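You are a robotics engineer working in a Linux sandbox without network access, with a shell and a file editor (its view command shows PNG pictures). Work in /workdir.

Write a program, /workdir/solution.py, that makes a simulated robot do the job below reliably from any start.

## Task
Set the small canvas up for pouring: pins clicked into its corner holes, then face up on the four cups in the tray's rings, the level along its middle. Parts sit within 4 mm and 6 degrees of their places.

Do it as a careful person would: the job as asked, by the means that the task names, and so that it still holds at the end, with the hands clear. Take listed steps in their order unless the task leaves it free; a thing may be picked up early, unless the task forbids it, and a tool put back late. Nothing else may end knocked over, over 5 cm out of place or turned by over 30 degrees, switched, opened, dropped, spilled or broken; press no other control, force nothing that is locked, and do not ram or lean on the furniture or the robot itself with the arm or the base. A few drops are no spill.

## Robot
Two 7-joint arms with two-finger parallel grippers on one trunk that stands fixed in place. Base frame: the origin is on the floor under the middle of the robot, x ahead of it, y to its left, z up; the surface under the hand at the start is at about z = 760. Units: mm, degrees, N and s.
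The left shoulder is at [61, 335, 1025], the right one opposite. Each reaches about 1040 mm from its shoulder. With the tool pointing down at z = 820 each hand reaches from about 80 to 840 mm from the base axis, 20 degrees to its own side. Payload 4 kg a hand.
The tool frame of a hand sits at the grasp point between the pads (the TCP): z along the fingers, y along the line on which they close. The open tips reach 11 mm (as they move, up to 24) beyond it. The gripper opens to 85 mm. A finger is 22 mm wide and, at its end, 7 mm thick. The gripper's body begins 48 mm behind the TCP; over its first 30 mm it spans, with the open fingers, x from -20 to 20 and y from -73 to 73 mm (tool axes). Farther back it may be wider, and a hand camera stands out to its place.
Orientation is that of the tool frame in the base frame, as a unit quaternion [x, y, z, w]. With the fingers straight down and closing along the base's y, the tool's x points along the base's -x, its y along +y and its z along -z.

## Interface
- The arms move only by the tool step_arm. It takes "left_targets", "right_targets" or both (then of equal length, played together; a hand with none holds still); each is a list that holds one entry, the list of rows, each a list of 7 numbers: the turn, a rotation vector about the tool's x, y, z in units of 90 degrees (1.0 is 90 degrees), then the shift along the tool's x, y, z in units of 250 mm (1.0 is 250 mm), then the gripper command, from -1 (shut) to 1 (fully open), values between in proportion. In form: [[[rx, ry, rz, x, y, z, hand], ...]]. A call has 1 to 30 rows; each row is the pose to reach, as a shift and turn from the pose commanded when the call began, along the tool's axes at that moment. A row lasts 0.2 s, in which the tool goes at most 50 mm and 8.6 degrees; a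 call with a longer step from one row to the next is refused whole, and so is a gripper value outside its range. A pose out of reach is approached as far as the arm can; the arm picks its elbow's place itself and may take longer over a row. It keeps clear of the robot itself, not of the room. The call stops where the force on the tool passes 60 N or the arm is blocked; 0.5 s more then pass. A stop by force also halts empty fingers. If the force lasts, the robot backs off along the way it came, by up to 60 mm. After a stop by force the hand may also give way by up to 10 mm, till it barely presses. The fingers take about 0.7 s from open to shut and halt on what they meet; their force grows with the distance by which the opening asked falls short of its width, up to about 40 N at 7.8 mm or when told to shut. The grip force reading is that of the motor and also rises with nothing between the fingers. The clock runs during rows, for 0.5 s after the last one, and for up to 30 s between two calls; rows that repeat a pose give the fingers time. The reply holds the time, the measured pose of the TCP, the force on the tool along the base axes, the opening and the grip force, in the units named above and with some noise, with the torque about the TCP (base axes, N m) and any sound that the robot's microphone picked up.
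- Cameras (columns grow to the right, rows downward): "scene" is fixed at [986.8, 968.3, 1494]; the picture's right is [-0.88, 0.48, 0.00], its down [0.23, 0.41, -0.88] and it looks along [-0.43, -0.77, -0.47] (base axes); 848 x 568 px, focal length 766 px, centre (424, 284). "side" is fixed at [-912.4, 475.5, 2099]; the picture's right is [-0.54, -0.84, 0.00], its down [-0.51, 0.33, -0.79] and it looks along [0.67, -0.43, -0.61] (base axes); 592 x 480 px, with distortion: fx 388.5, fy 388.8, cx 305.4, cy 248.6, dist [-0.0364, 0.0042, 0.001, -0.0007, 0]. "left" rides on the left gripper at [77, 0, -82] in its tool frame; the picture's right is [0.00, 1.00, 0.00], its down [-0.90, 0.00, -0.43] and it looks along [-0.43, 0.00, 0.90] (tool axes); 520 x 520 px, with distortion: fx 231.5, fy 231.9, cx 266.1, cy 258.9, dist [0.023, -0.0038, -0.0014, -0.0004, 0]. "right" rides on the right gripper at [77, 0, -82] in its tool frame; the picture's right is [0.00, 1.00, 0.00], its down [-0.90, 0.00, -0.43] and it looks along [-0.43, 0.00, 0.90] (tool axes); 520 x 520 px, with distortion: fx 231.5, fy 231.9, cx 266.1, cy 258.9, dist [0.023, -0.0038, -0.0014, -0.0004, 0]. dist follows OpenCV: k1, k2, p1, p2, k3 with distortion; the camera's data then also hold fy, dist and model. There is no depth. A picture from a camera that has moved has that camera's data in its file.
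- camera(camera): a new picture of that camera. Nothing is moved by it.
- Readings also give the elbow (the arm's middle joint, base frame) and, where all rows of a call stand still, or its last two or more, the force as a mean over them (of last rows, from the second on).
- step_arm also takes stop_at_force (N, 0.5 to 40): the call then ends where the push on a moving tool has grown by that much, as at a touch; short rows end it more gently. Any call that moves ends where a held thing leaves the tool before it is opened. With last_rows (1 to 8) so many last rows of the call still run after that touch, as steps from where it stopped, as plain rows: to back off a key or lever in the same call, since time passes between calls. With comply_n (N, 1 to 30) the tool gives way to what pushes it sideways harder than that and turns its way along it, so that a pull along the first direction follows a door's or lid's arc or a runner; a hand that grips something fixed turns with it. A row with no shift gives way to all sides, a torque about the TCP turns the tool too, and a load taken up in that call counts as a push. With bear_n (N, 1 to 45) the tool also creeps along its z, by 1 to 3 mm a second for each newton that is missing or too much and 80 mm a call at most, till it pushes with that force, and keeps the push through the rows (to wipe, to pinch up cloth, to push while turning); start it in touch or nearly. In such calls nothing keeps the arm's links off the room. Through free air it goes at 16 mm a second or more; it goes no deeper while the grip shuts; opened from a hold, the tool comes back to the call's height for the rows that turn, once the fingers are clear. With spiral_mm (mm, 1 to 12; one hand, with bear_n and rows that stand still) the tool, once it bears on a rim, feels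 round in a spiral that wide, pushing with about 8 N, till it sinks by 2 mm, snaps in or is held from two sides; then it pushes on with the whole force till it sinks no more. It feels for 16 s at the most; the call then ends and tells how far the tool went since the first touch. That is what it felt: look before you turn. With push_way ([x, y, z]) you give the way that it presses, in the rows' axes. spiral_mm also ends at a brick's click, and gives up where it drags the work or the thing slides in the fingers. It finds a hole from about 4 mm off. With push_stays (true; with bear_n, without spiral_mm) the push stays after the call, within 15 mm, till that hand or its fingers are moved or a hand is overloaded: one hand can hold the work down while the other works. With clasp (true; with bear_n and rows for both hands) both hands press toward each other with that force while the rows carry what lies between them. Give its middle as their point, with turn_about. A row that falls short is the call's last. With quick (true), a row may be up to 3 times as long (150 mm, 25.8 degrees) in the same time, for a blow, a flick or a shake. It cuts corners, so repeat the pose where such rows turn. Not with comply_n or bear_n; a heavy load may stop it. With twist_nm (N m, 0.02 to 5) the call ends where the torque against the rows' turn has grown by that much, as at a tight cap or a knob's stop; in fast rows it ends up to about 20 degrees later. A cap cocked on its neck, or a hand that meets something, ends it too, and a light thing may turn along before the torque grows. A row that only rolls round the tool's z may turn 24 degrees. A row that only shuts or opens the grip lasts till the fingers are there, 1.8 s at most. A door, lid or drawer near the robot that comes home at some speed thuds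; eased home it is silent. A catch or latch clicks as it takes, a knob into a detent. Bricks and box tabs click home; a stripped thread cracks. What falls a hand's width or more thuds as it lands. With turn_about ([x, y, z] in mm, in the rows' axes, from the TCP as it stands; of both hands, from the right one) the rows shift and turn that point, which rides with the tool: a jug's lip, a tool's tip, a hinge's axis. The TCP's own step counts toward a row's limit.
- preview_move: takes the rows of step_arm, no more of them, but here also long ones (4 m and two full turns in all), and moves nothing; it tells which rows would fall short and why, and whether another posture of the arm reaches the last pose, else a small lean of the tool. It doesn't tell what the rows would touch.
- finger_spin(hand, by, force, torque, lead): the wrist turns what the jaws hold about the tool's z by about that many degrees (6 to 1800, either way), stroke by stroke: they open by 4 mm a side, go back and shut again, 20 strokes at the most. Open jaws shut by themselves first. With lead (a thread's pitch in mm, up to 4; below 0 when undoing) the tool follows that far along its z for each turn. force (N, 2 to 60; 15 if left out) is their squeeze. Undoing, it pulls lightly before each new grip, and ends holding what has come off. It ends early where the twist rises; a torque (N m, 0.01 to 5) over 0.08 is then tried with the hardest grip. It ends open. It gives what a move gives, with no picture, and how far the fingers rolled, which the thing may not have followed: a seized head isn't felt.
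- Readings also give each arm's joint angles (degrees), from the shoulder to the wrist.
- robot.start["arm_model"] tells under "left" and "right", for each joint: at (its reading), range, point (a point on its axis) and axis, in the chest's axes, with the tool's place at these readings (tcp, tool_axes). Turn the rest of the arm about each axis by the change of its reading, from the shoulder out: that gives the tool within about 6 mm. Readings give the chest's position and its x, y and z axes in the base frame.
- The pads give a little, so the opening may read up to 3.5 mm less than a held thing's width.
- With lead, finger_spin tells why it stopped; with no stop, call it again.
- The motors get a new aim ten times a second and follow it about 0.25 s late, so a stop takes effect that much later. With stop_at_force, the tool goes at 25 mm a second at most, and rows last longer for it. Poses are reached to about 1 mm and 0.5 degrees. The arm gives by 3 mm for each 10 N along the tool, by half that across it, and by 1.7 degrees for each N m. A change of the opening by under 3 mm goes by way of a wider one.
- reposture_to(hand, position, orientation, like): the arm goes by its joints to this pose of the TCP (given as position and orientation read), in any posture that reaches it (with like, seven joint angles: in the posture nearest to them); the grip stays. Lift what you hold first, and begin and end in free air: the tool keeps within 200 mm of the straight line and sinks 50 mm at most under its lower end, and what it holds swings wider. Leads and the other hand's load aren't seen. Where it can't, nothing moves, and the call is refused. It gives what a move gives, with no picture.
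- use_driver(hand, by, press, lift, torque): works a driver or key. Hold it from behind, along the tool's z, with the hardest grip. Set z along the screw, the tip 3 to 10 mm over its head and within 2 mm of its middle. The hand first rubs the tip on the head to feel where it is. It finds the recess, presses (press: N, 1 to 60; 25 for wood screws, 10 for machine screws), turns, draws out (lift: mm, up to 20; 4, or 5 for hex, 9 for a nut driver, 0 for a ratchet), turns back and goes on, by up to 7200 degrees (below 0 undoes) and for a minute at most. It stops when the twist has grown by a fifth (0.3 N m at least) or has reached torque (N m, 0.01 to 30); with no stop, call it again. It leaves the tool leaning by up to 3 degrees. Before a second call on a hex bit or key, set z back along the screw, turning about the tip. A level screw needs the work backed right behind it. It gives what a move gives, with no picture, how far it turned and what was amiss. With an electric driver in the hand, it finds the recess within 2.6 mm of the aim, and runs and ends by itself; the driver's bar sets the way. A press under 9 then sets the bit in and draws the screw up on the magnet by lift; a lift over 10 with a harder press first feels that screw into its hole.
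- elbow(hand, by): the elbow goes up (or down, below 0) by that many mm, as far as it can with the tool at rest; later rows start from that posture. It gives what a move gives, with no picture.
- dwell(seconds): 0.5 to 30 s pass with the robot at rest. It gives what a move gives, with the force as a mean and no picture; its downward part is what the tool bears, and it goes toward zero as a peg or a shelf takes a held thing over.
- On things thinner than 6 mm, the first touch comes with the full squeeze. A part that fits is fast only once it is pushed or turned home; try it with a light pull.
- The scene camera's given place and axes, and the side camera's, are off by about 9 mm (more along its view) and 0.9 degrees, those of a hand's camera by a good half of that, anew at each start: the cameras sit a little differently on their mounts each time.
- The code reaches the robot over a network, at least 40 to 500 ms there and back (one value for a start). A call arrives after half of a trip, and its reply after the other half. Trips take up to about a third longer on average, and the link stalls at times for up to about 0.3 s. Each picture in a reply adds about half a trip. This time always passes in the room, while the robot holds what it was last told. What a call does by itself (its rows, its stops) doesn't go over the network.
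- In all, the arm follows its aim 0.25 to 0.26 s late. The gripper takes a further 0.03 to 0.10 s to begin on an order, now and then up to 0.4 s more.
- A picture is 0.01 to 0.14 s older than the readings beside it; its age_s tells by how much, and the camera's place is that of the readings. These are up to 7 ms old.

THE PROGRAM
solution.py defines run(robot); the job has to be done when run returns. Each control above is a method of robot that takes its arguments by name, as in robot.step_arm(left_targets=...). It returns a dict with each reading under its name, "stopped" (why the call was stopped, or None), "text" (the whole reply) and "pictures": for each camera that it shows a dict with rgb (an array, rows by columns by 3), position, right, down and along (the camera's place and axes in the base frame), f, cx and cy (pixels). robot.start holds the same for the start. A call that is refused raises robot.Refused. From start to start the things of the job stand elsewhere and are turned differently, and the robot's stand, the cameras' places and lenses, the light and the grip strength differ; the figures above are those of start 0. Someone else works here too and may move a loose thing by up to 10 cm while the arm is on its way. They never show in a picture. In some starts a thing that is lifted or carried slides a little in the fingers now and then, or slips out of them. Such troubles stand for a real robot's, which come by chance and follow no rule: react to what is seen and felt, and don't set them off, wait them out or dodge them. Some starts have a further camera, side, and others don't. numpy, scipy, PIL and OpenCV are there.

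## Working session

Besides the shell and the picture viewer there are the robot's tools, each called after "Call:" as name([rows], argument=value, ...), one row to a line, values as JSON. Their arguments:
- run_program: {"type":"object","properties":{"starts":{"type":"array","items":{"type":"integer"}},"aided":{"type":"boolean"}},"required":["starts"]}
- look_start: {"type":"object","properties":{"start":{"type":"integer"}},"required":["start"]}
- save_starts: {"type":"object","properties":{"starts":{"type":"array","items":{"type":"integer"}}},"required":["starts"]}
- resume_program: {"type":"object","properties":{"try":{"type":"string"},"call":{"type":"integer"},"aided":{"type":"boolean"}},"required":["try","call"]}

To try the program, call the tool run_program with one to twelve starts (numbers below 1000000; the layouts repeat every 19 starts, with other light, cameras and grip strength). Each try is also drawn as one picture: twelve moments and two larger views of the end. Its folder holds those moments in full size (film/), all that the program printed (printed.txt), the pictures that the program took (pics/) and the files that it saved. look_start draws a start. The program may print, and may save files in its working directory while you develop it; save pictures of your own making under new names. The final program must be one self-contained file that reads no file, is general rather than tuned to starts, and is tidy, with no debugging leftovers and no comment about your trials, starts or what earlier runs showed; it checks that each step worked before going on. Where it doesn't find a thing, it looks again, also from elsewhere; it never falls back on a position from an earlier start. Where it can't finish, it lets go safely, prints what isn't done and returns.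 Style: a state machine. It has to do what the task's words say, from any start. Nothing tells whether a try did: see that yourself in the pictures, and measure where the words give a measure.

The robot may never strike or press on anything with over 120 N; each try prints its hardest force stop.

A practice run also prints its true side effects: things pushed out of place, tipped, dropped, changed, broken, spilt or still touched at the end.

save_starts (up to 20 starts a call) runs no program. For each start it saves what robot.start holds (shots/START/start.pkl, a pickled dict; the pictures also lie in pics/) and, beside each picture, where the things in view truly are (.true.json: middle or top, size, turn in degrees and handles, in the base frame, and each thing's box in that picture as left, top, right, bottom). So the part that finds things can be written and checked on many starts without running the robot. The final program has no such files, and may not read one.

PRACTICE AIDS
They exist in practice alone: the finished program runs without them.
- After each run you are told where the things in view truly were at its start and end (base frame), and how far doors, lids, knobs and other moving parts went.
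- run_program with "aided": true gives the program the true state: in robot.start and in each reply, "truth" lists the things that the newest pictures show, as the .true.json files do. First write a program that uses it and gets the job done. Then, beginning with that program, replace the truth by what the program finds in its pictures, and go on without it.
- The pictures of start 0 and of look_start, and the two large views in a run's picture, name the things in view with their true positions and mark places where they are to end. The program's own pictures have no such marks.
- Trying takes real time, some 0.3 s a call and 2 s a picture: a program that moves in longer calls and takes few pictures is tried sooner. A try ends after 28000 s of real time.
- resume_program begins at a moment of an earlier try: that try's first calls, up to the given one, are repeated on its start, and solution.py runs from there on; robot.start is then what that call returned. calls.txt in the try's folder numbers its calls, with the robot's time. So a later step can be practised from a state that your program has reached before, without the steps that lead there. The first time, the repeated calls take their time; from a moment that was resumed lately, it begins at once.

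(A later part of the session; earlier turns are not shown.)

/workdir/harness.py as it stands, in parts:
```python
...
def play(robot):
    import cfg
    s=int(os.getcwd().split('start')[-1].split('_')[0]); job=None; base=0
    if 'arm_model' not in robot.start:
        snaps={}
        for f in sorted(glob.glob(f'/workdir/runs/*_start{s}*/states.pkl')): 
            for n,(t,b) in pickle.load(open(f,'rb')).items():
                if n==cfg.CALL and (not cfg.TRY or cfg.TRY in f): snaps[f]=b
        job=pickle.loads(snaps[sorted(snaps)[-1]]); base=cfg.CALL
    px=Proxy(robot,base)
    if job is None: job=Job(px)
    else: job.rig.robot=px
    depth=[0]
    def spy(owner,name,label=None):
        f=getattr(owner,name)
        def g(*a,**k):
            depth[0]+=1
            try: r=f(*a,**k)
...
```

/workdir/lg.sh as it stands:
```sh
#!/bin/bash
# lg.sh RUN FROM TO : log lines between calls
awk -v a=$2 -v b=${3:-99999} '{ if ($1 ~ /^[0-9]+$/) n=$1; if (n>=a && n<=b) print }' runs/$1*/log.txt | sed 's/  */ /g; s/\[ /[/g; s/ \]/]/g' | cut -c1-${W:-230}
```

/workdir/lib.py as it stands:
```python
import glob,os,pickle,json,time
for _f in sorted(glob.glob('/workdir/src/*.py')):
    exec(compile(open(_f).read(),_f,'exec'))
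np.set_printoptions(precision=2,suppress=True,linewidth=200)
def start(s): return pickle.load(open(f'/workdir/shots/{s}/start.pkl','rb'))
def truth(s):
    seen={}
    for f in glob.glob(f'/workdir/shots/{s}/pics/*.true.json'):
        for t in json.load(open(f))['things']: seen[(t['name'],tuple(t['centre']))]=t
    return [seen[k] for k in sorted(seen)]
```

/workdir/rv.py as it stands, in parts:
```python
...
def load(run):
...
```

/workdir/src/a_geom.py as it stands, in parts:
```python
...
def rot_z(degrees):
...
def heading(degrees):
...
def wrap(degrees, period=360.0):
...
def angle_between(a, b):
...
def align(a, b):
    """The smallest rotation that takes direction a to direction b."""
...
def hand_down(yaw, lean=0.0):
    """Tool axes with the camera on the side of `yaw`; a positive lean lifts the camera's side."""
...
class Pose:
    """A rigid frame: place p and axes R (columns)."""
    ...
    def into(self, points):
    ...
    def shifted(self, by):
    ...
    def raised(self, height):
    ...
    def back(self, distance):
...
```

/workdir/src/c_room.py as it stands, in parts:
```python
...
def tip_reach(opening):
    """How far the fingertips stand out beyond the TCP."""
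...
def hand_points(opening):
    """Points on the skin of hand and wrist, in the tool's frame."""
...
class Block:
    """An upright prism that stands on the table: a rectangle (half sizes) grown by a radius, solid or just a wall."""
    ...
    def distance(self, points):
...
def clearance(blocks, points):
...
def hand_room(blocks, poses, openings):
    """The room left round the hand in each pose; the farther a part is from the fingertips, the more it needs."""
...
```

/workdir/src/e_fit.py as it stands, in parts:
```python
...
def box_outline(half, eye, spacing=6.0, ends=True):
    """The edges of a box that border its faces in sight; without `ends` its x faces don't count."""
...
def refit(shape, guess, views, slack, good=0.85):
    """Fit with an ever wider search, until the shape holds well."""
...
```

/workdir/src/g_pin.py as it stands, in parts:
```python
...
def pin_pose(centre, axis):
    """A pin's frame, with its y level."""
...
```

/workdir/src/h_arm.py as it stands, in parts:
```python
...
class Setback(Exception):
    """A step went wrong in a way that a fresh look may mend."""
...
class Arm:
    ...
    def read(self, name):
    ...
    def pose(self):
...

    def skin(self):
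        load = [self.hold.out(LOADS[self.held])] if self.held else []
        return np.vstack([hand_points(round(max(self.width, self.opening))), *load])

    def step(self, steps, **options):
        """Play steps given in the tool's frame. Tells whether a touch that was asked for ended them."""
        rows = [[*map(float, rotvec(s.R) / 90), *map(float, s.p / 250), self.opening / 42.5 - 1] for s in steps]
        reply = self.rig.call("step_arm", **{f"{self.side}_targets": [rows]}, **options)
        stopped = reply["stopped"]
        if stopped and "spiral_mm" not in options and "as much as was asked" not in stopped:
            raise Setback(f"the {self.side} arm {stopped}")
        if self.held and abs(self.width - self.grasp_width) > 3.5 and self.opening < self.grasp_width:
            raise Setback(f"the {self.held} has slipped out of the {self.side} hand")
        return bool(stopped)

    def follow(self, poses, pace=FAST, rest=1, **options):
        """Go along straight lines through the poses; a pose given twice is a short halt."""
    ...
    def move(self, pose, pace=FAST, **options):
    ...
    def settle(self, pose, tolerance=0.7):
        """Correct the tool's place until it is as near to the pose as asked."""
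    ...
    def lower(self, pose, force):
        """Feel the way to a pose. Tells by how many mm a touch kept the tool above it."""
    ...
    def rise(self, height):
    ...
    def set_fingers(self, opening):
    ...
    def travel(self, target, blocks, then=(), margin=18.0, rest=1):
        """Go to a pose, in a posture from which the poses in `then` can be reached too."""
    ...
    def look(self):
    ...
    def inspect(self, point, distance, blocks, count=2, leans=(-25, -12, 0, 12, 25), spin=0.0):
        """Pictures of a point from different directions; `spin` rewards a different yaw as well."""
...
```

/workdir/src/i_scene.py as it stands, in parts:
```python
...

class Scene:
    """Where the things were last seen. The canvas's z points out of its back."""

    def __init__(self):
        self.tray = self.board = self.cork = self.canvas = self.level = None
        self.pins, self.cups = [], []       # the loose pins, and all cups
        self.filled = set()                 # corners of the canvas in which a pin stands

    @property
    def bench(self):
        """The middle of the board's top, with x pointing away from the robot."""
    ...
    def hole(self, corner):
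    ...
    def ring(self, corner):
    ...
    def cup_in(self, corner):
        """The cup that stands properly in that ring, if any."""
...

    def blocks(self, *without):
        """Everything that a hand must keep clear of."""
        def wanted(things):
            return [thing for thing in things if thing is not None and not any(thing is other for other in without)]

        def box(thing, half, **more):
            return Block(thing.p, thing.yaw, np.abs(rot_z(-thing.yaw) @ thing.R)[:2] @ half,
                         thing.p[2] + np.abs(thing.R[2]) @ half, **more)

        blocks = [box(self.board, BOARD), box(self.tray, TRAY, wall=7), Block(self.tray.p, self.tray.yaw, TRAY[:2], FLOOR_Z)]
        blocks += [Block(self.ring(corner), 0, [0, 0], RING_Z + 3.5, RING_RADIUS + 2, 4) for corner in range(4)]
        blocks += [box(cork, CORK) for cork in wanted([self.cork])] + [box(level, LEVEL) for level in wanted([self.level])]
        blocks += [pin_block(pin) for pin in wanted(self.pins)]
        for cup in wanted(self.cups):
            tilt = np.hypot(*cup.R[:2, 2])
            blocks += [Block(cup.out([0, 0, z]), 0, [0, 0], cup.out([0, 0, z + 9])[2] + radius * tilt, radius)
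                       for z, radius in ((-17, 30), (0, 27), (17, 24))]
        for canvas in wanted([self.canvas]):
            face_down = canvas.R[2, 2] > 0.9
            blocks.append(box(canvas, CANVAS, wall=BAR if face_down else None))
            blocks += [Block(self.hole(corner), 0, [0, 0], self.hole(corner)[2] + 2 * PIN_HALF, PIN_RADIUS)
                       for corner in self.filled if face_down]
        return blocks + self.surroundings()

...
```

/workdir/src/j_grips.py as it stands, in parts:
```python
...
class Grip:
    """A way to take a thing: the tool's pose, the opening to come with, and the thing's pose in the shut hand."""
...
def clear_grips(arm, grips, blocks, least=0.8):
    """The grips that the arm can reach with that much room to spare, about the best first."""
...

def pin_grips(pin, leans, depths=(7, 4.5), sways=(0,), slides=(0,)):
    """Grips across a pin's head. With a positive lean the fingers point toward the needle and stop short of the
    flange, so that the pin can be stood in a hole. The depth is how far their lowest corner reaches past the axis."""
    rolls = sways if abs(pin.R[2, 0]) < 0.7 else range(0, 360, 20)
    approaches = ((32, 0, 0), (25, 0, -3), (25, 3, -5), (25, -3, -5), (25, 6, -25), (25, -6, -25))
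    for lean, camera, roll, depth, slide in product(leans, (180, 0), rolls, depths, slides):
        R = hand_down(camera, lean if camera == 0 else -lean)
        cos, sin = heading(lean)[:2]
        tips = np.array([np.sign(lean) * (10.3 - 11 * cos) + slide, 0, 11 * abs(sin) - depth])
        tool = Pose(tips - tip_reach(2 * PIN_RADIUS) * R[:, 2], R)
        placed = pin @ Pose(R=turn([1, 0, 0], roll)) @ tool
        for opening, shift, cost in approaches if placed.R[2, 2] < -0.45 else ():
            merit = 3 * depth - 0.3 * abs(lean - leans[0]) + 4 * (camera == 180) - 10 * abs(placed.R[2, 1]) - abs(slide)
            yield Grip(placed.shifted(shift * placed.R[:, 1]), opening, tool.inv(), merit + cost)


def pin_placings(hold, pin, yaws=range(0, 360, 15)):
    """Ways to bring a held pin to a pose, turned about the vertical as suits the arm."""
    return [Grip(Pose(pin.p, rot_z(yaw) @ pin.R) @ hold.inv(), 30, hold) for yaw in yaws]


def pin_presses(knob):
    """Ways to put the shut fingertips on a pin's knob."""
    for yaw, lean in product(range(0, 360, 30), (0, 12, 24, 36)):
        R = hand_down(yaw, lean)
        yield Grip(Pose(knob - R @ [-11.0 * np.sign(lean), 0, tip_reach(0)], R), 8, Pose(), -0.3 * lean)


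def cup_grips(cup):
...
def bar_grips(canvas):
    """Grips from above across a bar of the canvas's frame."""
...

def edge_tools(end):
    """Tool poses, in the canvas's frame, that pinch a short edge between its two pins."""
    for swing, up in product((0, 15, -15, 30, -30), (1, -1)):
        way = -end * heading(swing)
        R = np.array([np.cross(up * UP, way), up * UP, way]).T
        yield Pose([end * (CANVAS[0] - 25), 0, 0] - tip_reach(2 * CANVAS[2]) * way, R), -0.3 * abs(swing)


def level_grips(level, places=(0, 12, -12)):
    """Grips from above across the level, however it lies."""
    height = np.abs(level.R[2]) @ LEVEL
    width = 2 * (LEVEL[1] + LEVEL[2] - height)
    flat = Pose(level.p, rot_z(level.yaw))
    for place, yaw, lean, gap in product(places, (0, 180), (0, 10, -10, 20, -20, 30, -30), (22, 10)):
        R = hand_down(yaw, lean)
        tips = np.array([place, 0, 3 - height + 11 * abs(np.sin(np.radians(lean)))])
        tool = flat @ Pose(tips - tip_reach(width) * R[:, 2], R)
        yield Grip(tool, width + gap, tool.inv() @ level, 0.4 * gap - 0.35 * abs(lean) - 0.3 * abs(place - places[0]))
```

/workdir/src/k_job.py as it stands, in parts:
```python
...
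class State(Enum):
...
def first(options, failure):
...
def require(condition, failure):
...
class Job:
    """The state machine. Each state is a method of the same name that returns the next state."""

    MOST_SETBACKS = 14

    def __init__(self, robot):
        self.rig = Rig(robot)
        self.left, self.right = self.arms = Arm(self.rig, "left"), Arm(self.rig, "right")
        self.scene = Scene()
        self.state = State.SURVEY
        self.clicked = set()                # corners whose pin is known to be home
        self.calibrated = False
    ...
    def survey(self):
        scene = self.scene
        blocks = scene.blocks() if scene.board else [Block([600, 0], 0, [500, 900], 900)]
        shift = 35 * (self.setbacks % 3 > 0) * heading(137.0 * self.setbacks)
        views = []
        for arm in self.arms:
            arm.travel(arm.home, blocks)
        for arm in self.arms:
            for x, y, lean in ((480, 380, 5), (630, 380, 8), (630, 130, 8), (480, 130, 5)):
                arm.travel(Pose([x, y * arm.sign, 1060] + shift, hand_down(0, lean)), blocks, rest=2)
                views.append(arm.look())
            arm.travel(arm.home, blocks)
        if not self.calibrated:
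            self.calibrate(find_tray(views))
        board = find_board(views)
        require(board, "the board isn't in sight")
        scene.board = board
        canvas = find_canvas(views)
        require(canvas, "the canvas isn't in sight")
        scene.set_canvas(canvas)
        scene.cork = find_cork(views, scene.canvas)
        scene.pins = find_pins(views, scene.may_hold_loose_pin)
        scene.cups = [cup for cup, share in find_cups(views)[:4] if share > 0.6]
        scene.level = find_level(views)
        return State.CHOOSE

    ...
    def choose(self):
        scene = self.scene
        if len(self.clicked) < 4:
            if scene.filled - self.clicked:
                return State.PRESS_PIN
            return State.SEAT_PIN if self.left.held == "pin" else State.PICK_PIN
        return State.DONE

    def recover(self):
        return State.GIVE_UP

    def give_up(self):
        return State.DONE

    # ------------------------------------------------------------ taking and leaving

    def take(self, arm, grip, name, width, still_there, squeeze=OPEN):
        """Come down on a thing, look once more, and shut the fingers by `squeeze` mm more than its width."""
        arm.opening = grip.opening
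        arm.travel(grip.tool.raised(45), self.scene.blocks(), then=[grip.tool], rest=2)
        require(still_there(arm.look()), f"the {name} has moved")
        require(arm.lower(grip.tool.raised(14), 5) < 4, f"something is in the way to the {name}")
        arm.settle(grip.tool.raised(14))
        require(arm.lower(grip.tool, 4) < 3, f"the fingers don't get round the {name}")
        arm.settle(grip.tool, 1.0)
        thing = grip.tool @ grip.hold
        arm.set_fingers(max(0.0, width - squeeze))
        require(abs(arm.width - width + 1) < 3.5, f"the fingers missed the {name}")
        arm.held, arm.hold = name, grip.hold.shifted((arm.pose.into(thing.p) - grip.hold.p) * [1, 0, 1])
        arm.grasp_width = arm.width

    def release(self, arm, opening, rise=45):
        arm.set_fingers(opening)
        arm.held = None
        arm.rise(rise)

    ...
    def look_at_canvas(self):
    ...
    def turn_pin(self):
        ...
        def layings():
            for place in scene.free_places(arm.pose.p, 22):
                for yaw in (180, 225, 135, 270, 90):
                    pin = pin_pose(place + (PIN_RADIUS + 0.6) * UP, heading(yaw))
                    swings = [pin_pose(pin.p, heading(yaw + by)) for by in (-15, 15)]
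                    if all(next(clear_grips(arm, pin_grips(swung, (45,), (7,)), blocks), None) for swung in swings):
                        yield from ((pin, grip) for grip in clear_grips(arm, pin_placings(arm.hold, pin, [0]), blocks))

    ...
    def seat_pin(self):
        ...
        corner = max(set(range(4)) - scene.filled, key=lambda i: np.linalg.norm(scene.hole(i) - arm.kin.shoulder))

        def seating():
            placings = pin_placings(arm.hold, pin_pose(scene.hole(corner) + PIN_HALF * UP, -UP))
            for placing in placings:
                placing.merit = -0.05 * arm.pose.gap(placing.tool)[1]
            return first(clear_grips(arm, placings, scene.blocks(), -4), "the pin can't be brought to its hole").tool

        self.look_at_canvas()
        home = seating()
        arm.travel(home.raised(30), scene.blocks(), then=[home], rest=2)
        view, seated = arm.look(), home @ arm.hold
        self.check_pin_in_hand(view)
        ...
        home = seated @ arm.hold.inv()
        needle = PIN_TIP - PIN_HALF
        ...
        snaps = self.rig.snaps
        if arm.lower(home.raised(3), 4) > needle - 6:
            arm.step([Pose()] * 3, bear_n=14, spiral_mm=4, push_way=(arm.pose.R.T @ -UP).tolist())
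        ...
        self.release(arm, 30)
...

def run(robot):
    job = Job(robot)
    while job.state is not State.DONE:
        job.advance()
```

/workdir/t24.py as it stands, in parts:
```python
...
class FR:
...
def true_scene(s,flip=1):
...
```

```bash
cd /workdir; python - <<'EOF'
s=open('src/j_grips.py').read()
a=s.index('def pin_placings'); b=s.index('def pin_presses')
s=s[:a]+s[b:]
s=s.replace('''def pin_grips(''','''def placings(hold, pose, opening, yaws=range(0, 360, 15)):
    """Ways to bring a held thing to a pose, turned about the vertical as suits the arm."""
    return [Grip(Pose(pose.p, rot_z(yaw) @ pose.R) @ hold.inv(), opening, hold) for yaw in yaws]


def pin_grips(''')
a=s.index('def edge_tools'); b=s.index('def level_grips')
s=s[:a]+'''def edge_grips(canvas):
    """Grips from the robot's right that pinch the canvas's short edge between two pins."""
    end = -np.sign(canvas.R[1, 0])
    for swing, up in product((0, 15, -15, 30, -30), (1, -1)):
        way = -end * heading(swing)
        R = np.array([np.cross(up * UP, way), up * UP, way]).T
        tool = Pose([end * (CANVAS[0] - 26), 0, 0] - tip_reach(2 * CANVAS[2]) * way, R)
        yield Grip(canvas @ tool, 44, tool.inv(), -0.5 * abs(swing))


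def rolling(tool, way, height=0.0):
    """Half a turn about the fingers, in steps."""
    return [tool.raised(height) @ Pose(R=rot_z(way * angle)) for angle in range(0, 181, 20)]


def hands_apart(one, other):
    """The gap between two half-open hands in these poses."""
    return np.linalg.norm(one.out(hand_points(45))[:, None] - other.out(hand_points(45)), axis=-1).min()


'''+s[b:]
a=s.index('def level_grips')
s=s[:a]+'''def level_grips(level, places=(0, 12, -12)):
    """Grips from above across the level, however it lies."""
    height, flat = np.abs(level.R[2]) @ LEVEL, Pose(level.p, rot_z(level.yaw))
    for place, yaw, lean, gap, spare in product(places, (0, 180), (0, 10, -10, 20, -20, 30, -30), (24, 11), (3, 10)):
        R = hand_down(yaw, lean)
        tips = np.array([place, 0, spare - height + 11 * abs(np.sin(np.radians(lean)))])
        tool = flat @ Pose(tips - tip_reach(level_width(level)) * R[:, 2], R)
        merit = 0.4 * gap - spare - 0.35 * abs(lean) - 0.3 * abs(place - places[0])
        if spare < height:
            yield Grip(tool, level_width(level) + gap, tool.inv() @ level, merit)


def level_width(level):
    """How wide the level is between fingers that come from above."""
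    return 2 * (LEVEL[1] if abs(level.R[2, 2]) > 0.7 else LEVEL[2])


'''
open('src/j_grips.py','w').write(s)

s=open('src/f_things.py').read()
s=s.replace('''def cup_shape(eye):''','''def canvas_face_shape(eye):
    return [("white", box_outline(CANVAS, eye))]


def cup_shape(eye):''')
open('src/f_things.py','w').write(s)

s=open('src/i_scene.py').read()
s=s.replace('''    def blocks(self, *without):''','''    def canvas_place(self):
        """Where the canvas belongs: face up, its pins on the cups."""
        height = FLOOR_Z + 2 * CUP_HALF + 2 * PIN_HALF + CANVAS[2]
        return Pose([*self.tray.p[:2], height], hand_down(self.tray.yaw))

    def level_place(self):
        return Pose(self.canvas.p + (CANVAS[2] + LEVEL[2]) * UP, rot_z(self.canvas.yaw))

    def blocks(self, *without):''')
s=s.replace('''class Scene:''','''def sits(thing, place, distance=3.0, angle=3.0):
    """Whether a thing that looks the same both ways round is at a place."""
    return (thing is not None and np.linalg.norm(thing.p - place.p) < distance
            and abs(wrap(thing.yaw - place.yaw, 180)) < angle and angle_between(thing.R[:, 2], place.R[:, 2]) < angle + 1)


class Scene:''')
open('src/i_scene.py','w').write(s)

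s=open('src/k_job.py').read()
s=s.replace("pin_placings(arm.hold, pin, [0])","placings(arm.hold, pin, 30, [0])")
s=s.replace('''            placings = pin_placings(arm.hold, pin_pose(scene.hole(corner) + PIN_HALF * UP, -UP))
            for placing in placings:
                placing.merit = -0.05 * arm.pose.gap(placing.tool)[1]
            return first(clear_grips(arm, placings, scene.blocks(), -4), "the pin can't be brought to its hole").tool
''','')
s=s.replace('''
        def seating():

        self.look_at_canvas()
        home = seating()
''','''        self.look_at_canvas()
        home = self.placing(arm, pin_pose(scene.hole(corner) + PIN_HALF * UP, -UP), 30, least=-4)
''')
s=s.replace("if arm.lower(home.raised(3), 4) > needle - 6:","if arm.lower(home.raised(-4), 8) - 4 > needle - 3.5:")
s=s.replace('''    def release(self''','''    def placing(self, arm, pose, opening, yaws=range(0, 360, 15), least=0.8):
        """The tool pose that brings the held thing to a pose with the least turning."""
        options = [replace(grip, merit=-0.05 * arm.pose.gap(grip.tool)[1]) for grip in placings(arm.hold, pose, opening, yaws)]
        return first(clear_grips(arm, options, self.scene.blocks(), least), f"the {arm.held} can't be brought to its place").tool

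    def release(self''')
s=s.replace('''            return State.SEAT_PIN if self.left.held == "pin" else State.PICK_PIN
        return State.DONE
''','''            return State.SEAT_PIN if self.left.held == "pin" else State.PICK_PIN
        if scene.canvas.R[2, 2] > 0:
            if not all(scene.cup_in(corner) for corner in range(4)):
                return State.PLACE_CUP if any(arm.held == "cup" for arm in self.arms) else State.PICK_CUP
            return State.LIFT_CANVAS
        if not sits(scene.canvas, scene.canvas_place()):
            return State.REGRIP_CANVAS
        if not sits(scene.level, scene.level_place()):
            return State.PICK_LEVEL
        return State.DONE
''')
s=s.replace('''

def run(robot):''','''
    # ------------------------------------------------------------ cups

    def holder(self):
        return self.left if self.left.held else self.right

    def clear_the_way(self, arm):
        """Park the other arm."""
        other = self.right if arm is self.left else self.left
        if other.pose.gap(other.home)[0] > 30:
            other.travel(other.home, self.scene.blocks())

    def refit_tray(self, views):
        tray, share = refit(tray_shape, self.scene.tray, views, [3, 3, 0, 0, 0, 1.5], 0.5)
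        require(share > 0.3 and tray.gap(self.scene.tray)[0] < 6, "the tray is no longer where it was seen")
        self.scene.tray = tray

    def free_ring(self):
        """The farthest ring that lacks its cup and isn't covered by another."""
        scene = self.scene
        free = [corner for corner in range(4)
                if all(np.linalg.norm((cup.p - scene.ring(corner))[:2]) > 2 * CUP_RIM + 8 for cup in scene.cups)]
        return max(free, key=lambda corner: np.linalg.norm(scene.ring(corner) - self.right.kin.shoulder), default=None)

    def pick_cup(self):
        scene = self.scene
        placed = [scene.cup_in(corner) for corner in range(4)]
        loose = [cup for cup in scene.cups if not any(cup is other for other in placed)]
        seen = first(sorted(loose, key=lambda cup: cup.gap(scene.tray)[0]), "a cup isn't in sight")
        self.clear_the_way(self.right)
        cup, share = fit_cup(seen, self.right.inspect(seen.p, 205, scene.blocks()))
        require(share > 0.6, "the cup is no longer where it was seen")
        scene.cups.remove(seen)
        corner, blocks = self.free_ring(), scene.blocks()
        scene.cups.append(cup)
        require(corner is not None, "no ring is free")
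        place = Pose(scene.ring(corner) + CUP_HALF * UP)
        arm, grip = first(((arm, grip) for arm in (self.right, self.left) for grip in clear_grips(arm, cup_grips(cup), blocks, 2)
                           if next(clear_grips(arm, placings(grip.hold, place, 62, range(0, 360, 30)), blocks), None)),
                          "the cup can't be taken")

        def still_there(view):
            seen, share = fit(cup_shape, cup, [view], [2, 2, 0.3, 0.3, 0.3, 0], (4, 2))
            return share > 0.35 and seen.gap(cup)[0] < 3

        self.clear_the_way(arm)
        self.take(arm, grip, "cup", 2 * CUP_TOP + 6.5, still_there, 5)
        scene.cups.remove(cup)
        arm.rise(25)
        return State.PLACE_CUP

    def place_cup(self):
        scene, arm, corner = self.scene, self.holder(), self.free_ring()
        require(corner is not None, "no ring is free")
        home = self.placing(arm, Pose(scene.ring(corner) + CUP_HALF * UP), 62)
        arm.travel(home.raised(30), scene.blocks(), then=[home], rest=2)
        view, upright = arm.look(), (home @ arm.hold).R
        self.refit_tray([view])
        cup, share = refit(cup_shape, view.tool @ arm.hold, [view], [2, 2, 1, 3, 3, 0], 0.6)
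        require(share > 0.3, "the cup isn't where the fingers took it")
        arm.hold = view.tool.inv() @ cup
        place = Pose(scene.ring(corner) + CUP_HALF * UP, align(cup.R[:, 2], UP) @ cup.R)
        home = place @ arm.hold.inv()
        arm.move(home.raised(11), Arm.SLOW)
        arm.settle(home.raised(10), 0.7)
        arm.lower(home.raised(-2), 3)
        self.release(arm, 62, 50)
        cup, share = fit_cup(place, arm.inspect(place.p, 205, scene.blocks() + [Block(place.p, 0, [0, 0], 830, 30)]))
        require(share > 0.55, "the cup doesn't stand where it was put")
        scene.cups.append(cup)
        require(scene.cup_in(corner), "the cup isn't down in its ring")
        return State.CHOOSE

    # ------------------------------------------------------------ the canvas

    def hand_over_plan(self, hold):
        """Where the left hand offers the canvas, how the right one takes it, and which way round that one turns it."""
        scene, left, right = self.scene, self.left, self.right
        blocks, place = scene.blocks(scene.canvas), scene.canvas_place()
        for (x, y), yaw, height in product(((20, 250), (-30, 220), (60, 220), (0, 150)), (90, -90), (915, 945)):
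            station = Pose([*scene.bench.out([x, y, 0])[:2], height], rot_z(yaw))
            offer = station @ hold.inv()
            if not next(clear_grips(left, [Grip(offer, 50, hold)], blocks, 10), None):
                continue
            for grip in sorted(edge_grips(station), key=lambda grip: -grip.merit):
                face_up = place @ Pose(R=rot_z(180 * (place.R[:, 0] @ station.R[:, 0] < 0)))
                laying = face_up @ grip.hold.inv()
                if hands_apart(offer, grip.tool) < 25 or hand_room(blocks, [laying, laying.back(45)], [36, 36]).min() < 0:
                    continue
                for way in (1, -1):
                    poses = rolling(grip.tool, way)
                    swept = np.array([pose.out(np.vstack([hand_points(18), grip.hold.out(LOADS["canvas"])])) for pose in poses])
                    if (clearance(blocks, swept) > 15
                            and right.kin.plan([grip.tool.back(60), *poses, laying, laying.back(50)])[0] > 0):
                        return offer, grip, way
        return None

    def lift_canvas(self):
        scene, arm = self.scene, self.left
        self.clear_the_way(arm)
        self.look_at_canvas()
        canvas = scene.canvas
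        grip = first((grip for grip in clear_grips(arm, bar_grips(canvas), scene.blocks()) if self.hand_over_plan(grip.hold)),
                     "the canvas can't be taken")
        self.take(arm, grip, "canvas", BAR,
                  lambda view: fit(canvas_back_shape, canvas, [view], [0.5, 0.5, 0, 0, 0, 0.2], [3])[1] > 0.4)
        scene.canvas = None
        arm.move(arm.pose.raised(12), Arm.SLOW)
        return State.PASS_CANVAS

    def pass_canvas(self):
        """The right hand takes the canvas from the left one and turns it face up."""
        scene, left, right = self.scene, self.left, self.right
        plan = self.hand_over_plan(left.hold)
        require(plan, "the canvas can't be handed over")
        offer, grip, way = plan
        blocks = scene.blocks()
        left.travel(offer, blocks, rest=2)
        right.opening = 56
        right.travel(grip.tool.back(70), blocks, then=rolling(grip.tool, way), rest=2)
        view = left.look()
        canvas, share = refit(canvas_back_shape, view.tool @ left.hold, [view], [3, 3, 2, 3, 3, 2], 0.6)
        require(share > 0.35, "the canvas isn't where the fingers took it")
        tool = canvas @ grip.hold.inv()
        right.move(tool.back(35), Arm.CARRY)
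        require(not right.move(tool, Arm.SLOW, stop_at_force=5), "the right fingers don't get round the canvas")
        right.settle(tool, 1.5)
        self.shut(right, "canvas", canvas, 2 * CANVAS[2])
        self.release(left, 50, 70)
        left.travel(left.home, blocks + [Block(canvas.p, 90, [400, 100], canvas.p[2] + 80)])
        right.follow(rolling(right.pose, way), Arm.CARRY)
        return State.LAY_CANVAS

    def lay_canvas(self):
        scene, left, arm = self.scene, self.left, self.right

        def place():
            canvas, place = arm.pose @ arm.hold, scene.canvas_place()
            return place @ Pose(R=rot_z(180 * (place.R[:, 0] @ canvas.R[:, 0] < 0))) @ arm.hold.inv()

        arm.travel(place().raised(22), scene.blocks(), then=[place()], margin=10)
        blocks = scene.blocks() + [Block(arm.pose.back(80).p, 90, [300, 110], arm.pose.p[2] + 80)]
        for height in (8, 4):
            views = left.inspect((arm.pose @ arm.hold).p, 260, blocks, 2)
            canvas, share = refit(canvas_face_shape, arm.pose @ arm.hold, views, [4, 4, 2, 2, 2, 3], 0.7)
            require(share > 0.4, "the canvas isn't where the fingers took it")
            self.refit_tray(views)
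            arm.hold = arm.pose.inv() @ canvas
            arm.move(place().raised(height), Arm.SLOW)
            arm.settle(place().raised(height), 0.8)
        arm.lower(place().raised(-3), 2)
        scene.canvas = arm.pose @ arm.hold
        arm.set_fingers(36)
        arm.held = None
        arm.move(arm.pose.back(50), Arm.SLOW)
        arm.rise(90)
        arm.travel(arm.home, scene.blocks())
        return State.CHECK

    def check(self):
        """Measure how canvas and level sit."""
        scene, arm = self.scene, self.left
        self.clear_the_way(arm)
        views = arm.inspect(scene.canvas_place().p, 260, scene.blocks(), 3)
        self.refit_tray(views)
        canvas, share = refit(canvas_face_shape, scene.canvas, views, [4, 4, 2, 2, 2, 3], 0.7)
        require(share > 0.4, "the canvas isn't where it was put")
        scene.canvas = canvas
        if sits(scene.level, scene.level_place(), 30, 30):
            level, share = refit(level_shape, scene.level, views, [4, 4, 1, 1, 1, 3], 0.7)
            require(share > 0.4, "the level isn't where it was put")
            scene.level = level
        return State.CHOOSE

    def regrip_canvas(self):
        raise Setback("not yet")

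    # ------------------------------------------------------------ the level

    def pick_level(self):
        scene, arm = self.scene, self.right
        require(scene.level, "the level isn't in sight")
        self.clear_the_way(arm)
        views = arm.inspect(scene.level.p, 215, scene.blocks())
        level = find_level(views, centre=scene.level.p[:2], half=(120, 120))
        require(level, "the level is no longer where it was seen")
        scene.level = level
        blocks, place = scene.blocks(level), scene.level_place()
        grip = first((grip for grip in clear_grips(arm, level_grips(level), blocks)
                      if next(clear_grips(arm, placings(grip.hold, place, 40, (0, 180)), blocks), None)),
                     "the level can't be taken")
        self.take(arm, grip, "level", level_width(level),
                  lambda view: fit(level_shape, level, [view], [0.5, 0.5, 0, 0, 0, 0.2], [3])[1] > 0.3)
        scene.level = None
        arm.rise(25)
        return State.LAY_LEVEL

    def lay_level(self):
        scene, arm = self.scene, self.holder()
        home = self.placing(arm, scene.level_place(), 40, (0, 180))
        arm.travel(home.raised(25), scene.blocks(), then=[home], rest=2)
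        view, place = arm.look(), home @ arm.hold
        level, share = refit(level_shape, view.tool @ arm.hold, [view], [3, 0.3, 2, 0.3, 3, 0.3], 0.6)
        home = place @ arm.hold.inv()
        arm.move(home.raised(8), Arm.SLOW)
        arm.settle(home.raised(7), 0.7)
        arm.lower(home.raised(-3), 2)
        scene.level = arm.pose @ arm.hold
        self.release(arm, 40, 50)
        return State.CHECK


def run(robot):''')
s=s.replace('''        thing = grip.tool @ grip.hold
        arm.set_fingers(max(0.0, width - squeeze))
        require(abs(arm.width - width + 1) < 3.5, f"the fingers missed the {name}")
        arm.held, arm.hold = name, grip.hold.shifted((arm.pose.into(thing.p) - grip.hold.p) * [1, 0, 1])
        arm.grasp_width = arm.width
''','''        self.shut(arm, name, Pose((grip.tool @ grip.hold).p, arm.pose.R @ grip.hold.R), width, squeeze, grip.hold.p[1])

    def shut(self, arm, name, thing, width, squeeze=OPEN, aside=0.0):
        """Shut the fingers on a thing; they draw its middle to `aside` mm from their own."""
        arm.set_fingers(max(0.0, width - squeeze))
        require(abs(arm.width - width + 1) < 3.5, f"the fingers missed the {name}")
        arm.held, arm.hold, arm.grasp_width = name, arm.pose.inv() @ thing, arm.width
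        arm.hold.p[1] = aside
''')
s=s.replace("""        view, upright = arm.look(), (home @ arm.hold).R
""","""        view = arm.look()
""")
open('src/k_job.py','w').write(s)
EOF
python -c "import harness"; cat > t27.py <<'EOF'
from t24 import *
for s in range(19):
    j=Job(FR(start(s))); sc=j.scene=true_scene(s); sc.pins=[]; sc.filled={0,1,2,3}; sc.cups=[Pose(sc.ring(c)+CUP_HALF*UP) for c in range(4)]; t0=time.time()
    for k,g in enumerate(clear_grips(j.left,bar_grips(sc.canvas),sc.blocks())):
        p=j.hand_over_plan(g.hold)
        if p: 
            o,gr,way=p; q=j.right.kin.plan(rolling(gr.tool,way))[1]
            print(s,k,'grip',sc.canvas.into(g.tool.p).round(),g.opening,'yaw%.0f'%g.tool.yaw,'offer',o.p.round(),'yaw%.0f'%o.yaw,'right',gr.tool.p.round(),gr.merit,'cam',gr.tool.R[:,0].round(1),way,'mid',rolling(gr.tool,way)[4].R[2,0].round(1),q[0].round(),q[-1][6].round(),'%.0fs'%(time.time()-t0)); break
    else: print(s,'none')
EOF
python t27.py
```

```text
0 0 grip [ -0. -60.  19.] 50 yaw-90 offer [595. 150. 964.] yaw-90 right [655.  50. 945.] -0.0 cam [-1. -0.  0.] -1 mid -1.0 [   7.   68.    0.   70.  -95.   86. -131.] 49.0 1s
1 none
2 0 grip [  0. -60.  19.] 50 yaw-82 offer [615. 250. 964.] yaw90 right [555. 150. 945.] -0.0 cam [-1.  0.  0.] -1 mid -1.0 [  19.   62.    0.   89. -107.   81. -117.] 63.0 0s
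3 0 grip [-0. 60. 19.] 50 yaw-87 offer [545. 300. 964.] yaw-90 right [605. 200. 945.] -0.0 cam [-1.  0.  0.] -1 mid -1.0 [  22.   67.    0.   73. -107.   76. -127.] 53.0 1s
4 0 grip [ 0. 60. 19.] 50 yaw-96 offer [595. 250. 964.] yaw-90 right [655. 150. 945.] -0.0 cam [-1.  0.  0.] -1 mid -1.0 [  16.   70.    0.   65. -101.   79. -134.] 46.0 1s
5 0 grip [-0. 60. 19.] 50 yaw12 offer [595. 300. 964.] yaw90 right [655. 200. 945.] -0.0 cam [-1.  0.  0.] -1 mid -1.0 [  20.   72.    0.   60. -104.   75. -136.] 44.0 1s
6 0 grip [ 0. 60. 19.] 50 yaw-5 offer [530. 248. 964.] yaw90 right [590. 148. 945.] -0.0 cam [-1.  0.  0.] -1 mid -1.0 [  18.   65.    0.   81. -105.   80. -123.] 57.0 0s
7 0 grip [ -0. -60.  19.] 50 yaw-90 offer [715. 250. 964.] yaw90 right [655. 150. 945.] -0.0 cam [-1.  0.  0.] -1 mid -1.0 [  16.   70.    0.   65. -101.   79. -134.] 46.0 0s
8 0 grip [ 0. 60. 19.] 50 yaw90 offer [545. 250. 964.] yaw-90 right [605. 150. 945.] -0.0 cam [-1.  0.  0.] -1 mid -1.0 [  17.   66.    0.   78. -104.   80. -125.] 55.0 0s
9 0 grip [-0. 60. 19.] 50 yaw-14 offer [545. 250. 964.] yaw90 right [605. 150. 945.] -0.0 cam [-1.  0.  0.] -1 mid -1.0 [  17.   66.    0.   78. -104.   80. -125.] 55.0 1s
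10 0 grip [ 0. 60. 19.] 50 yaw-3 offer [531. 167. 964.] yaw90 right [591.  68. 945.] -0.0 cam [-1.  0.  0.] -1 mid -1.0 [   9.   63.    0.   86.  -98.   85. -121.] 59.0 0s
11 0 grip [ 0. 60. 19.] 50 yaw89 offer [551. 165. 964.] yaw-90 right [611.  65. 945.] -0.0 cam [-1.  0.  0.] -1 mid -1.0 [   9.   65.    0.   81.  -97.   85. -124.] 56.0 0s
12 0 grip [ 0. 60. 19.] 50 yaw-1 offer [595. 250. 964.] yaw90 right [655. 150. 945.] -0.0 cam [-1.  0.  0.] -1 mid -1.0 [  16.   70.    0.   65. -101.   79. -134.] 46.0 1s
13 0 grip [  0. -60.  19.] 50 yaw-123 offer [595. 150. 964.] yaw-90 right [655.  50. 945.] -0.0 cam [-1. -0.  0.] -1 mid -1.0 [   7.   68.    0.   70.  -95.   86. -131.] 49.0 1s
14 0 grip [-0. 60. 19.] 50 yaw-62 offer [595. 200. 964.] yaw-90 right [655. 100. 945.] -0.0 cam [-1.  0.  0.] -1 mid -1.0 [  11.   69.    0.   68.  -98.   82. -132.] 48.0 1s
15 0 grip [ 0. 60. 19.] 50 yaw15 offer [595. 200. 964.] yaw-90 right [655. 100. 945.] -0.0 cam [-1.  0.  0.] -1 mid -1.0 [  11.   69.    0.   68.  -98.   82. -132.] 48.0 1s
16 0 grip [ 0. 60. 19.] 50 yaw90 offer [545. 250. 964.] yaw-90 right [605. 150. 945.] -0.0 cam [-1.  0.  0.] -1 mid -1.0 [  17.   66.    0.   78. -104.   80. -125.] 55.0 1s
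17 0 grip [ 0. 60. 19.] 50 yaw-2 offer [545. 343. 964.] yaw-90 right [605. 243. 945.] -0.0 cam [-1.  0.  0.] -1 mid -1.0 [  26.   69.    0.   68. -110.   73. -130.] 50.0 1s
18 0 grip [ -0. -60.  19.] 50 yaw-101 offer [645. 300. 964.] yaw-90 right [705. 200. 945.] -0.0 cam [-1. -0.  0.] -1 mid -1.0 [  19.   79.    0.   42. -100.   74. -147.] 33.0 0s
```

```bash
cd /workdir; cat > t28.py <<'EOF'
from t24 import *
s=1; j=Job(FR(start(s))); sc=j.scene=true_scene(s); sc.pins=[]; sc.filled={0,1,2,3}; sc.cups=[Pose(sc.ring(c)+CUP_HALF*UP) for c in range(4)]
bl=sc.blocks(sc.canvas)
for g in edge_grips(sc.canvas_place()):
    sk=hand_points(36); out=[]
    for P in(g.tool,g.tool.back(45)):
        d=np.array([b.distance(P.out(sk))-0.07*np.maximum(15-sk[:,2],0) for b in bl]); i,k=np.unravel_index(d.argmin(),d.shape); out+=['%.1f'%d.min(),bl[i].frame.p,sk[k]]
    print(g.merit,g.tool.R[:,0],*out,j.right.kin.plan([g.tool])[0])
EOF
python t28.py
```

```text
-0.0 [1. 0. 0.] -1.3 [ 599. -424.  798.] [   0.   46. -230.] 7.4 [ 599. -424.  798.] [   0.   40. -165.] 21.0
-0.0 [-1. -0.  0.] -1.3 [ 599. -424.  798.] [   0.  -46. -230.] 7.4 [ 599. -424.  798.] [   0.  -40. -165.] 21.0
-7.5 [ 0.97 -0.26  0.  ] -1.1 [ 599. -424.  798.] [  85.   48. -172.] -3.2 [ 599. -424.  798.] [   0.   46. -230.] 27.0
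-7.5 [-0.97  0.26  0.  ] 3.0 [ 599. -424.  798.] [ -23.    -39.84 -230.  ] -3.2 [ 599. -424.  798.] [   0.  -46. -230.] 27.0
-7.5 [0.97 0.26 0.  ] 6.5 [ 620. -100.  784.] [ 19.  68. -58.] 3.9 [ 992.5 -140.   850. ] [  55.    0. -320.] 3.9415152888221883
-7.5 [-0.97 -0.26  0.  ] 6.5 [ 620. -100.  784.] [-19. -68. -58.] -1.1 [ 599. -424.  798.] [  85.  -48. -172.] 3.936167391977108
-15.0 [ 0.87 -0.5   0.  ] 0.9 [ 620. -100.  784.] [-19.  68. -58.] -0.7 [ 599. -424.  798.] [  85.   48. -172.] 27.754872342454178
-15.0 [-0.87  0.5   0.  ] 0.9 [ 620. -100.  784.] [ 19. -68. -58.] 15.7 [ 585. -100.  768.] [-19. -68. -75.] 27.735486766336976
-15.0 [0.87 0.5  0.  ] -43.2 [1002.5 -140.   895. ] [  55.    0. -320.] -61.9 [ 992.5 -140.   850. ] [  27.5    47.63 -320.  ] -inf
-15.0 [-0.87 -0.5   0.  ] -43.2 [1002.5 -140.   895. ] [ -55.    0. -320.] -61.9 [ 992.5 -140.   850. ] [ -27.5   -47.63 -320.  ] -inf
```

```bash
cd /workdir; python - <<'EOF'
s=open('src/k_job.py').read()
s=s.replace("""                if hands_apart(offer, grip.tool) < 25 or hand_room(blocks, [laying, laying.back(45)], [36, 36]).min() < 0:
""","""                room = clearance(blocks, np.array([laying.back(by).out(hand_points(36)) for by in (0, 25, 50)]))
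                if hands_apart(offer, grip.tool) < 25 or room < 6:
""")
open('src/k_job.py','w').write(s)
EOF
python t27.py | cut -c1-100 | head -3
cat > cfg.py <<'EOF'
CALL=211; TRY='014'
EOF
python - <<'EOF'
import pickle
print(sorted(pickle.load(open('/workdir/runs/014_start0/states.pkl','rb')))[-3:])
EOF
```

```text
0 0 grip [ -0. -60.  19.] 50 yaw-90 offer [595. 150. 964.] yaw-90 right [655.  50. 945.] -0.0 cam [-
1 0 grip [ 0. 60. 19.] 50 yaw90 offer [545. 150. 964.] yaw-90 right [605.  50. 945.] -0.0 cam [-1.  
2 0 grip [  0. -60.  19.] 50 yaw-82 offer [615. 250. 964.] yaw90 right [555. 150. 945.] -0.0 cam [-1
[173, 193, 211]
```

Call:
resume_program(try="014_start0", call=211, aided=true)

```text
start 0: the program ran to its end; ended at 647 s after 72 calls; force stops 0; side effects: push pin is still touched; picture: runs/015_start0/film.png
truly, at the start (base frame, mm): drip tray middle [589.0, -98.0, 776.0], turned 84.0 degrees; riser cup middle [622.0, -312.0, 793.0], turned -63.0 degrees; riser cup middle [584.0, -428.0, 793.0], turned 99.0 degrees; riser cup middle [797.0, -166.0, 793.0], turned -78.0 degrees; riser cup middle [784.0, -298.0, 793.0], turned -71.0 degrees; small canvas middle [695.0, 173.0, 777.0], turned -90.0 degrees; pocket level middle [490.0, -362.0, 783.0], turned 114.0 degrees; giant push pin middle [477.0, 84.0, 777.0], turned -164.0 degrees; giant push pin middle [490.0, 131.0, 777.0], turned 60.0 degrees; giant push pin middle [568.0, 254.0, 777.0], turned 70.0 degrees; giant push pin middle [491.0, 247.0, 777.0], turned -179.0 degrees; cork block middle [535.0, 160.0, 776.0], turned -90.0 degrees; blue work board middle [635.0, -100.0, 764.0], turned -90.0 degrees
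truly, at the end (base frame, mm): drip tray middle [547.0, -192.0, 776.0], turned 79.0 degrees; riser cup middle [606.0, -376.0, 793.0], turned -56.0 degrees; riser cup middle [584.0, -429.0, 793.0], turned 99.0 degrees; riser cup middle [797.0, -166.0, 793.0], turned -78.0 degrees; riser cup middle [784.0, -298.0, 793.0], turned -71.0 degrees; small canvas middle [580.0, 43.0, 818.0], turned -102.0 degrees; pocket level middle [484.0, -378.0, 783.0], turned 129.0 degrees; giant push pin middle [651.0, 97.0, 868.0], turned 142.0 degrees; giant push pin middle [489.0, 130.0, 777.0], turned 60.0 degrees; giant push pin middle [569.0, 147.0, 777.0], turned 67.0 degrees; giant push pin middle [621.0, -52.0, 798.0], turned 116.0 degrees; cork block middle [531.0, 159.0, 776.0], turned -94.0 degrees; blue work board middle [635.0, -100.0, 764.0], turned -90.0 degrees; teal paint bottle middle [924.0, -8.0, 870.0], turned -91.0 degrees; gold paint bottle middle [923.0, -53.0, 870.0], turned -91.0 degrees; cream paint bottle middle [924.0, -97.0, 870.0], turned -91.0 degrees
72 SEAT_PIN: the canvas is no longer where it was seen
calls 72 setbacks 1 real 138
```

```bash
cd /workdir; head -3 runs/014_start0/calls.txt; tail -3 runs/014_start0/calls.txt; sed -n 62,65p runs/014_start0/calls.txt; head -3 runs/014_start0/log.txt | cut -c1-150; ls runs/014_start0/pics | sed -n '1,6p;$p'
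python - <<'EOF'
s=open('/workdir/harness.py').read()
s=s.replace("if 'arm_model' not in robot.start:","if robot.start.get('t',1)>0.5:")
s=s.replace("base=cfg.CALL\n","base=getattr(cfg,'BASE',0) or cfg.CALL\n")
open('/workdir/harness.py','w').write(s)
EOF
```

```text
1 3.8 s step_arm
2 7.5 s step_arm
3 10.9 s step_arm
272 600.9 s step_arm
273 602.5 s step_arm
274 604.0 s step_arm
62 151.2 s step_arm
63 152.7 s step_arm
64 157.6 s step_arm
65 159.0 s step_arm
== 0 SURVEY real 0
1 step l 20 t158 [ 397.5  411.1 1057.9] yaw-0 z0 F [ 0.2 -0.3  0.7] w 85.2 0.1 [-4  6 10 98 -1 76 15]  
2 step r 3 t159 [ 400.3 -410.  1060.6] yaw0 z0 F [0.5 0.1 0.3] w 85.1 0.0 [19  6 36 98 -4 77 18]  
088_left.json
088_left.png
090_left.json
090_left.png
093_left.json
093_left.png
305_left.png
```

```bash
cd /workdir; cat > cfg.py <<'EOF'
CALL=211; TRY='014'; BASE=274
EOF
```

```text
(no output)
```

Call:
resume_program(try="014_start0", call=274, aided=true)

```text
start 0: the program ran to its end; ended at 633 s after 15 calls; force stops 0; side effects: none; picture: runs/016_start0/film.png
truly, at the start (base frame, mm): drip tray middle [589.0, -98.0, 776.0], turned 84.0 degrees; riser cup middle [622.0, -312.0, 793.0], turned -63.0 degrees; riser cup middle [584.0, -428.0, 793.0], turned 99.0 degrees; riser cup middle [797.0, -166.0, 793.0], turned -78.0 degrees; riser cup middle [784.0, -298.0, 793.0], turned -71.0 degrees; small canvas middle [695.0, 173.0, 777.0], turned -90.0 degrees; pocket level middle [490.0, -362.0, 783.0], turned 114.0 degrees; giant push pin middle [477.0, 84.0, 777.0], turned -164.0 degrees; giant push pin middle [490.0, 131.0, 777.0], turned 60.0 degrees; giant push pin middle [568.0, 254.0, 777.0], turned 70.0 degrees; giant push pin middle [491.0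, 247.0, 777.0], turned -179.0 degrees; cork block middle [535.0, 160.0, 776.0], turned -90.0 degrees; blue work board middle [635.0, -100.0, 764.0], turned -90.0 degrees
truly, at the end (base frame, mm): drip tray middle [589.0, -98.0, 776.0], turned 84.0 degrees; riser cup middle [622.0, -314.0, 793.0], turned -63.0 degrees; riser cup middle [584.0, -428.0, 793.0], turned 99.0 degrees; riser cup middle [797.0, -166.0, 793.0], turned -78.0 degrees; riser cup middle [784.0, -298.0, 793.0], turned -71.0 degrees; small canvas middle [695.0, 172.0, 777.0], turned -90.0 degrees; pocket level middle [490.0, -362.0, 783.0], turned 114.0 degrees; giant push pin middle [755.0, 258.0, 793.0], turned 143.0 degrees; giant push pin middle [490.0, 129.0, 777.0], turned 60.0 degrees; giant push pin middle [644.0, 93.0, 795.0], turned 117.0 degrees; giant push pin middle [755.0, 87.0, 793.0], turned 126.0 degrees; blue work board middle [635.0, -100.0, 764.0], turned -90.0 degrees; dark blue paint bottle middle [926.0, -191.0, 870.0], turned -92.0 degrees; green paint bottle middle [923.0, -141.0, 870.0], turned -91.0 degrees; pour stand leaflet middle [625.0, 570.0, 893.0], turned -60.0 degrees; cream paint bottle middle [924.0, -97.0, 870.0], turned -91.0 degrees
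289 PICK_CUP: the right arm stopped in row 2 (right hand): the held thing left the tool; the commanded pose is now the measured one
calls 289 setbacks 1 real 21
```

```bash
cd /workdir; W=200 ./lg.sh 016_start0 274 | grep -v camera
```

```text
275 step l 11 t604 [506.9 332. 961.9] yaw34 z15 F [0.2 -0.5 0.9] w 30.0 0.0 [30 28 31 92 1 66 -37] 
276 step l 11 t607 [400.2 415.3 1057.2] yaw0 z0 F [-0.3 -0.2 -1.] w 30.0 0.1 [10 6 27 99 -3 76 18] 
277 step r 8 t610 [569. -330.9 914.5] yaw20 z0 F [0.5 0.2 -0.8] w 85.1 0.1 [20 36 33 86 -21 65 37] 
279 step r 15 t614 [604.5 -415.8 882.4] yaw80 z25 F [-0.2 -0.1 -0.] w 85.1 0.0 [-19 44 7 77 -32 68 119] 
 > fit_cup [<622.1 -312.4 793.8 y0.0 e0.4 z0.4> 0.91]
281 step r 13 t618 [613.6 -356.2 873.] yaw34 z11 F [0.1 0. -0.8] w 72.1 0.1 [3 45 23 75 -28 69 60] 
282 step r 12 t622 [622. -312.1 867.] yaw0 z0 F [0.1 0.3 -0.3] w 72.4 0.1 [21 46 36 78 -28 65 19] 
 > fit cup_shape from <622.1 -312.4 793.8 y0.0 e0.4 z0.4> [<622.3 -312.1 793.8 y0.0 e0.3 z0.3> 0.89]
284 step r 5 t624 [621.2 -311.6 832.8] yaw-0 z0 F [0.2 0.3 -0.5] w 72.2 0.1 [20 49 35 80 -30 60 20] 
285 step r 2 t626 [622.7 -312.6 834.6] yaw0 z0 F [0.9 0. -0.1] w 72.4 0.0 [20 49 35 79 -30 61 20] 
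286 step r 2 t627 [621.7 -312.3 835.3] yaw0 z0 F [-0.3 -0.9 0.2] w 72.4 0.1 [20 49 35 80 -29 61 20] 
287 step r 3 t628 [622.6 -313. 820.6] yaw-0 z0 F [0.2 0.2 -0.3] w 72.4 0.0 [20 50 34 80 -30 59 20] 
288 step r 3 t630 [622.7 -313.1 821.1] yaw-0 z0 F [-0.2 0. 0.4] w 47.8 19.7 [20 50 34 80 -30 59 20] 
289 step r 2 t633 [622.5 -313.6 845.1] yaw-0 z0 F [0.9 0.1 -0.3] w 42.0 0.1 [21 48 36 79 -30 62 20] 2 : the held thing left the tool 
!! PICK_CUP: the right arm stopped in row 2 (right hand): the held thing left the tool; the commanded pose is now the measured one
== 289 RECOVER real 21
== 289 GIVE_UP real 21
== END 289
```

```bash
cd /workdir; python - <<'EOF'
s=open('src/k_job.py').read()
s=s.replace('''    def recover(self):
        return State.GIVE_UP
''','''    def recover(self):
        """Draw the hands back from whatever they were at."""
        for arm in self.arms:
            if not arm.holds():
                arm.held = None
                if arm.opening < arm.width + 8:
                    arm.set_fingers(min(OPEN, max(arm.width, arm.grasp_width) + 14))
                if arm.pose.R[2, 2] > -0.4:
                    arm.move(arm.pose.back(50), Arm.SLOW)
            if arm.pose.p[2] < 920:
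                arm.rise(50)
        return State.SURVEY
''')
s=s.replace('''        scene.board = board
''','''        scene.board = board
        tray = find_tray(views)
        require(tray, "the tray isn't in sight")
        tray = tray @ Pose(R=rot_z(180 * (tray.R[:, 0] @ scene.tray.R[:, 0] < 0)))
        scene.tray = fit(tray_shape, tray, views, FLAT, (5, 3, 2))[0]
''')
open('src/k_job.py','w').write(s)
s=open('src/h_arm.py').read()
s=s.replace('''    def skin(self):''','''    def holds(self):
        return self.held is not None and abs(self.width - self.grasp_width) < 3.5

    def skin(self):''')
s=s.replace("if self.held and abs(self.width - self.grasp_width) > 3.5 and self.opening < self.grasp_width:","if self.held and not self.holds():")
open('src/h_arm.py','w').write(s)
s=open('src/k_job.py').read()
s=s.replace('''        arm.set_fingers(opening)
        arm.held = None
        arm.rise(rise)''','''        arm.held = None
        arm.set_fingers(opening)
        arm.rise(rise)''').replace('''        arm.set_fingers(36)
        arm.held = None
''','''        arm.held = None
        arm.set_fingers(36)
''')
s=s.replace("    MOST_SETBACKS = 14","    MOST_SETBACKS = 4")
open('src/k_job.py','w').write(s)
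EOF
cat > cfg.py <<'EOF'
CALL=0; TRY=''
def stop(job,px,s): return False
EOF
```

```text
(no output)
```

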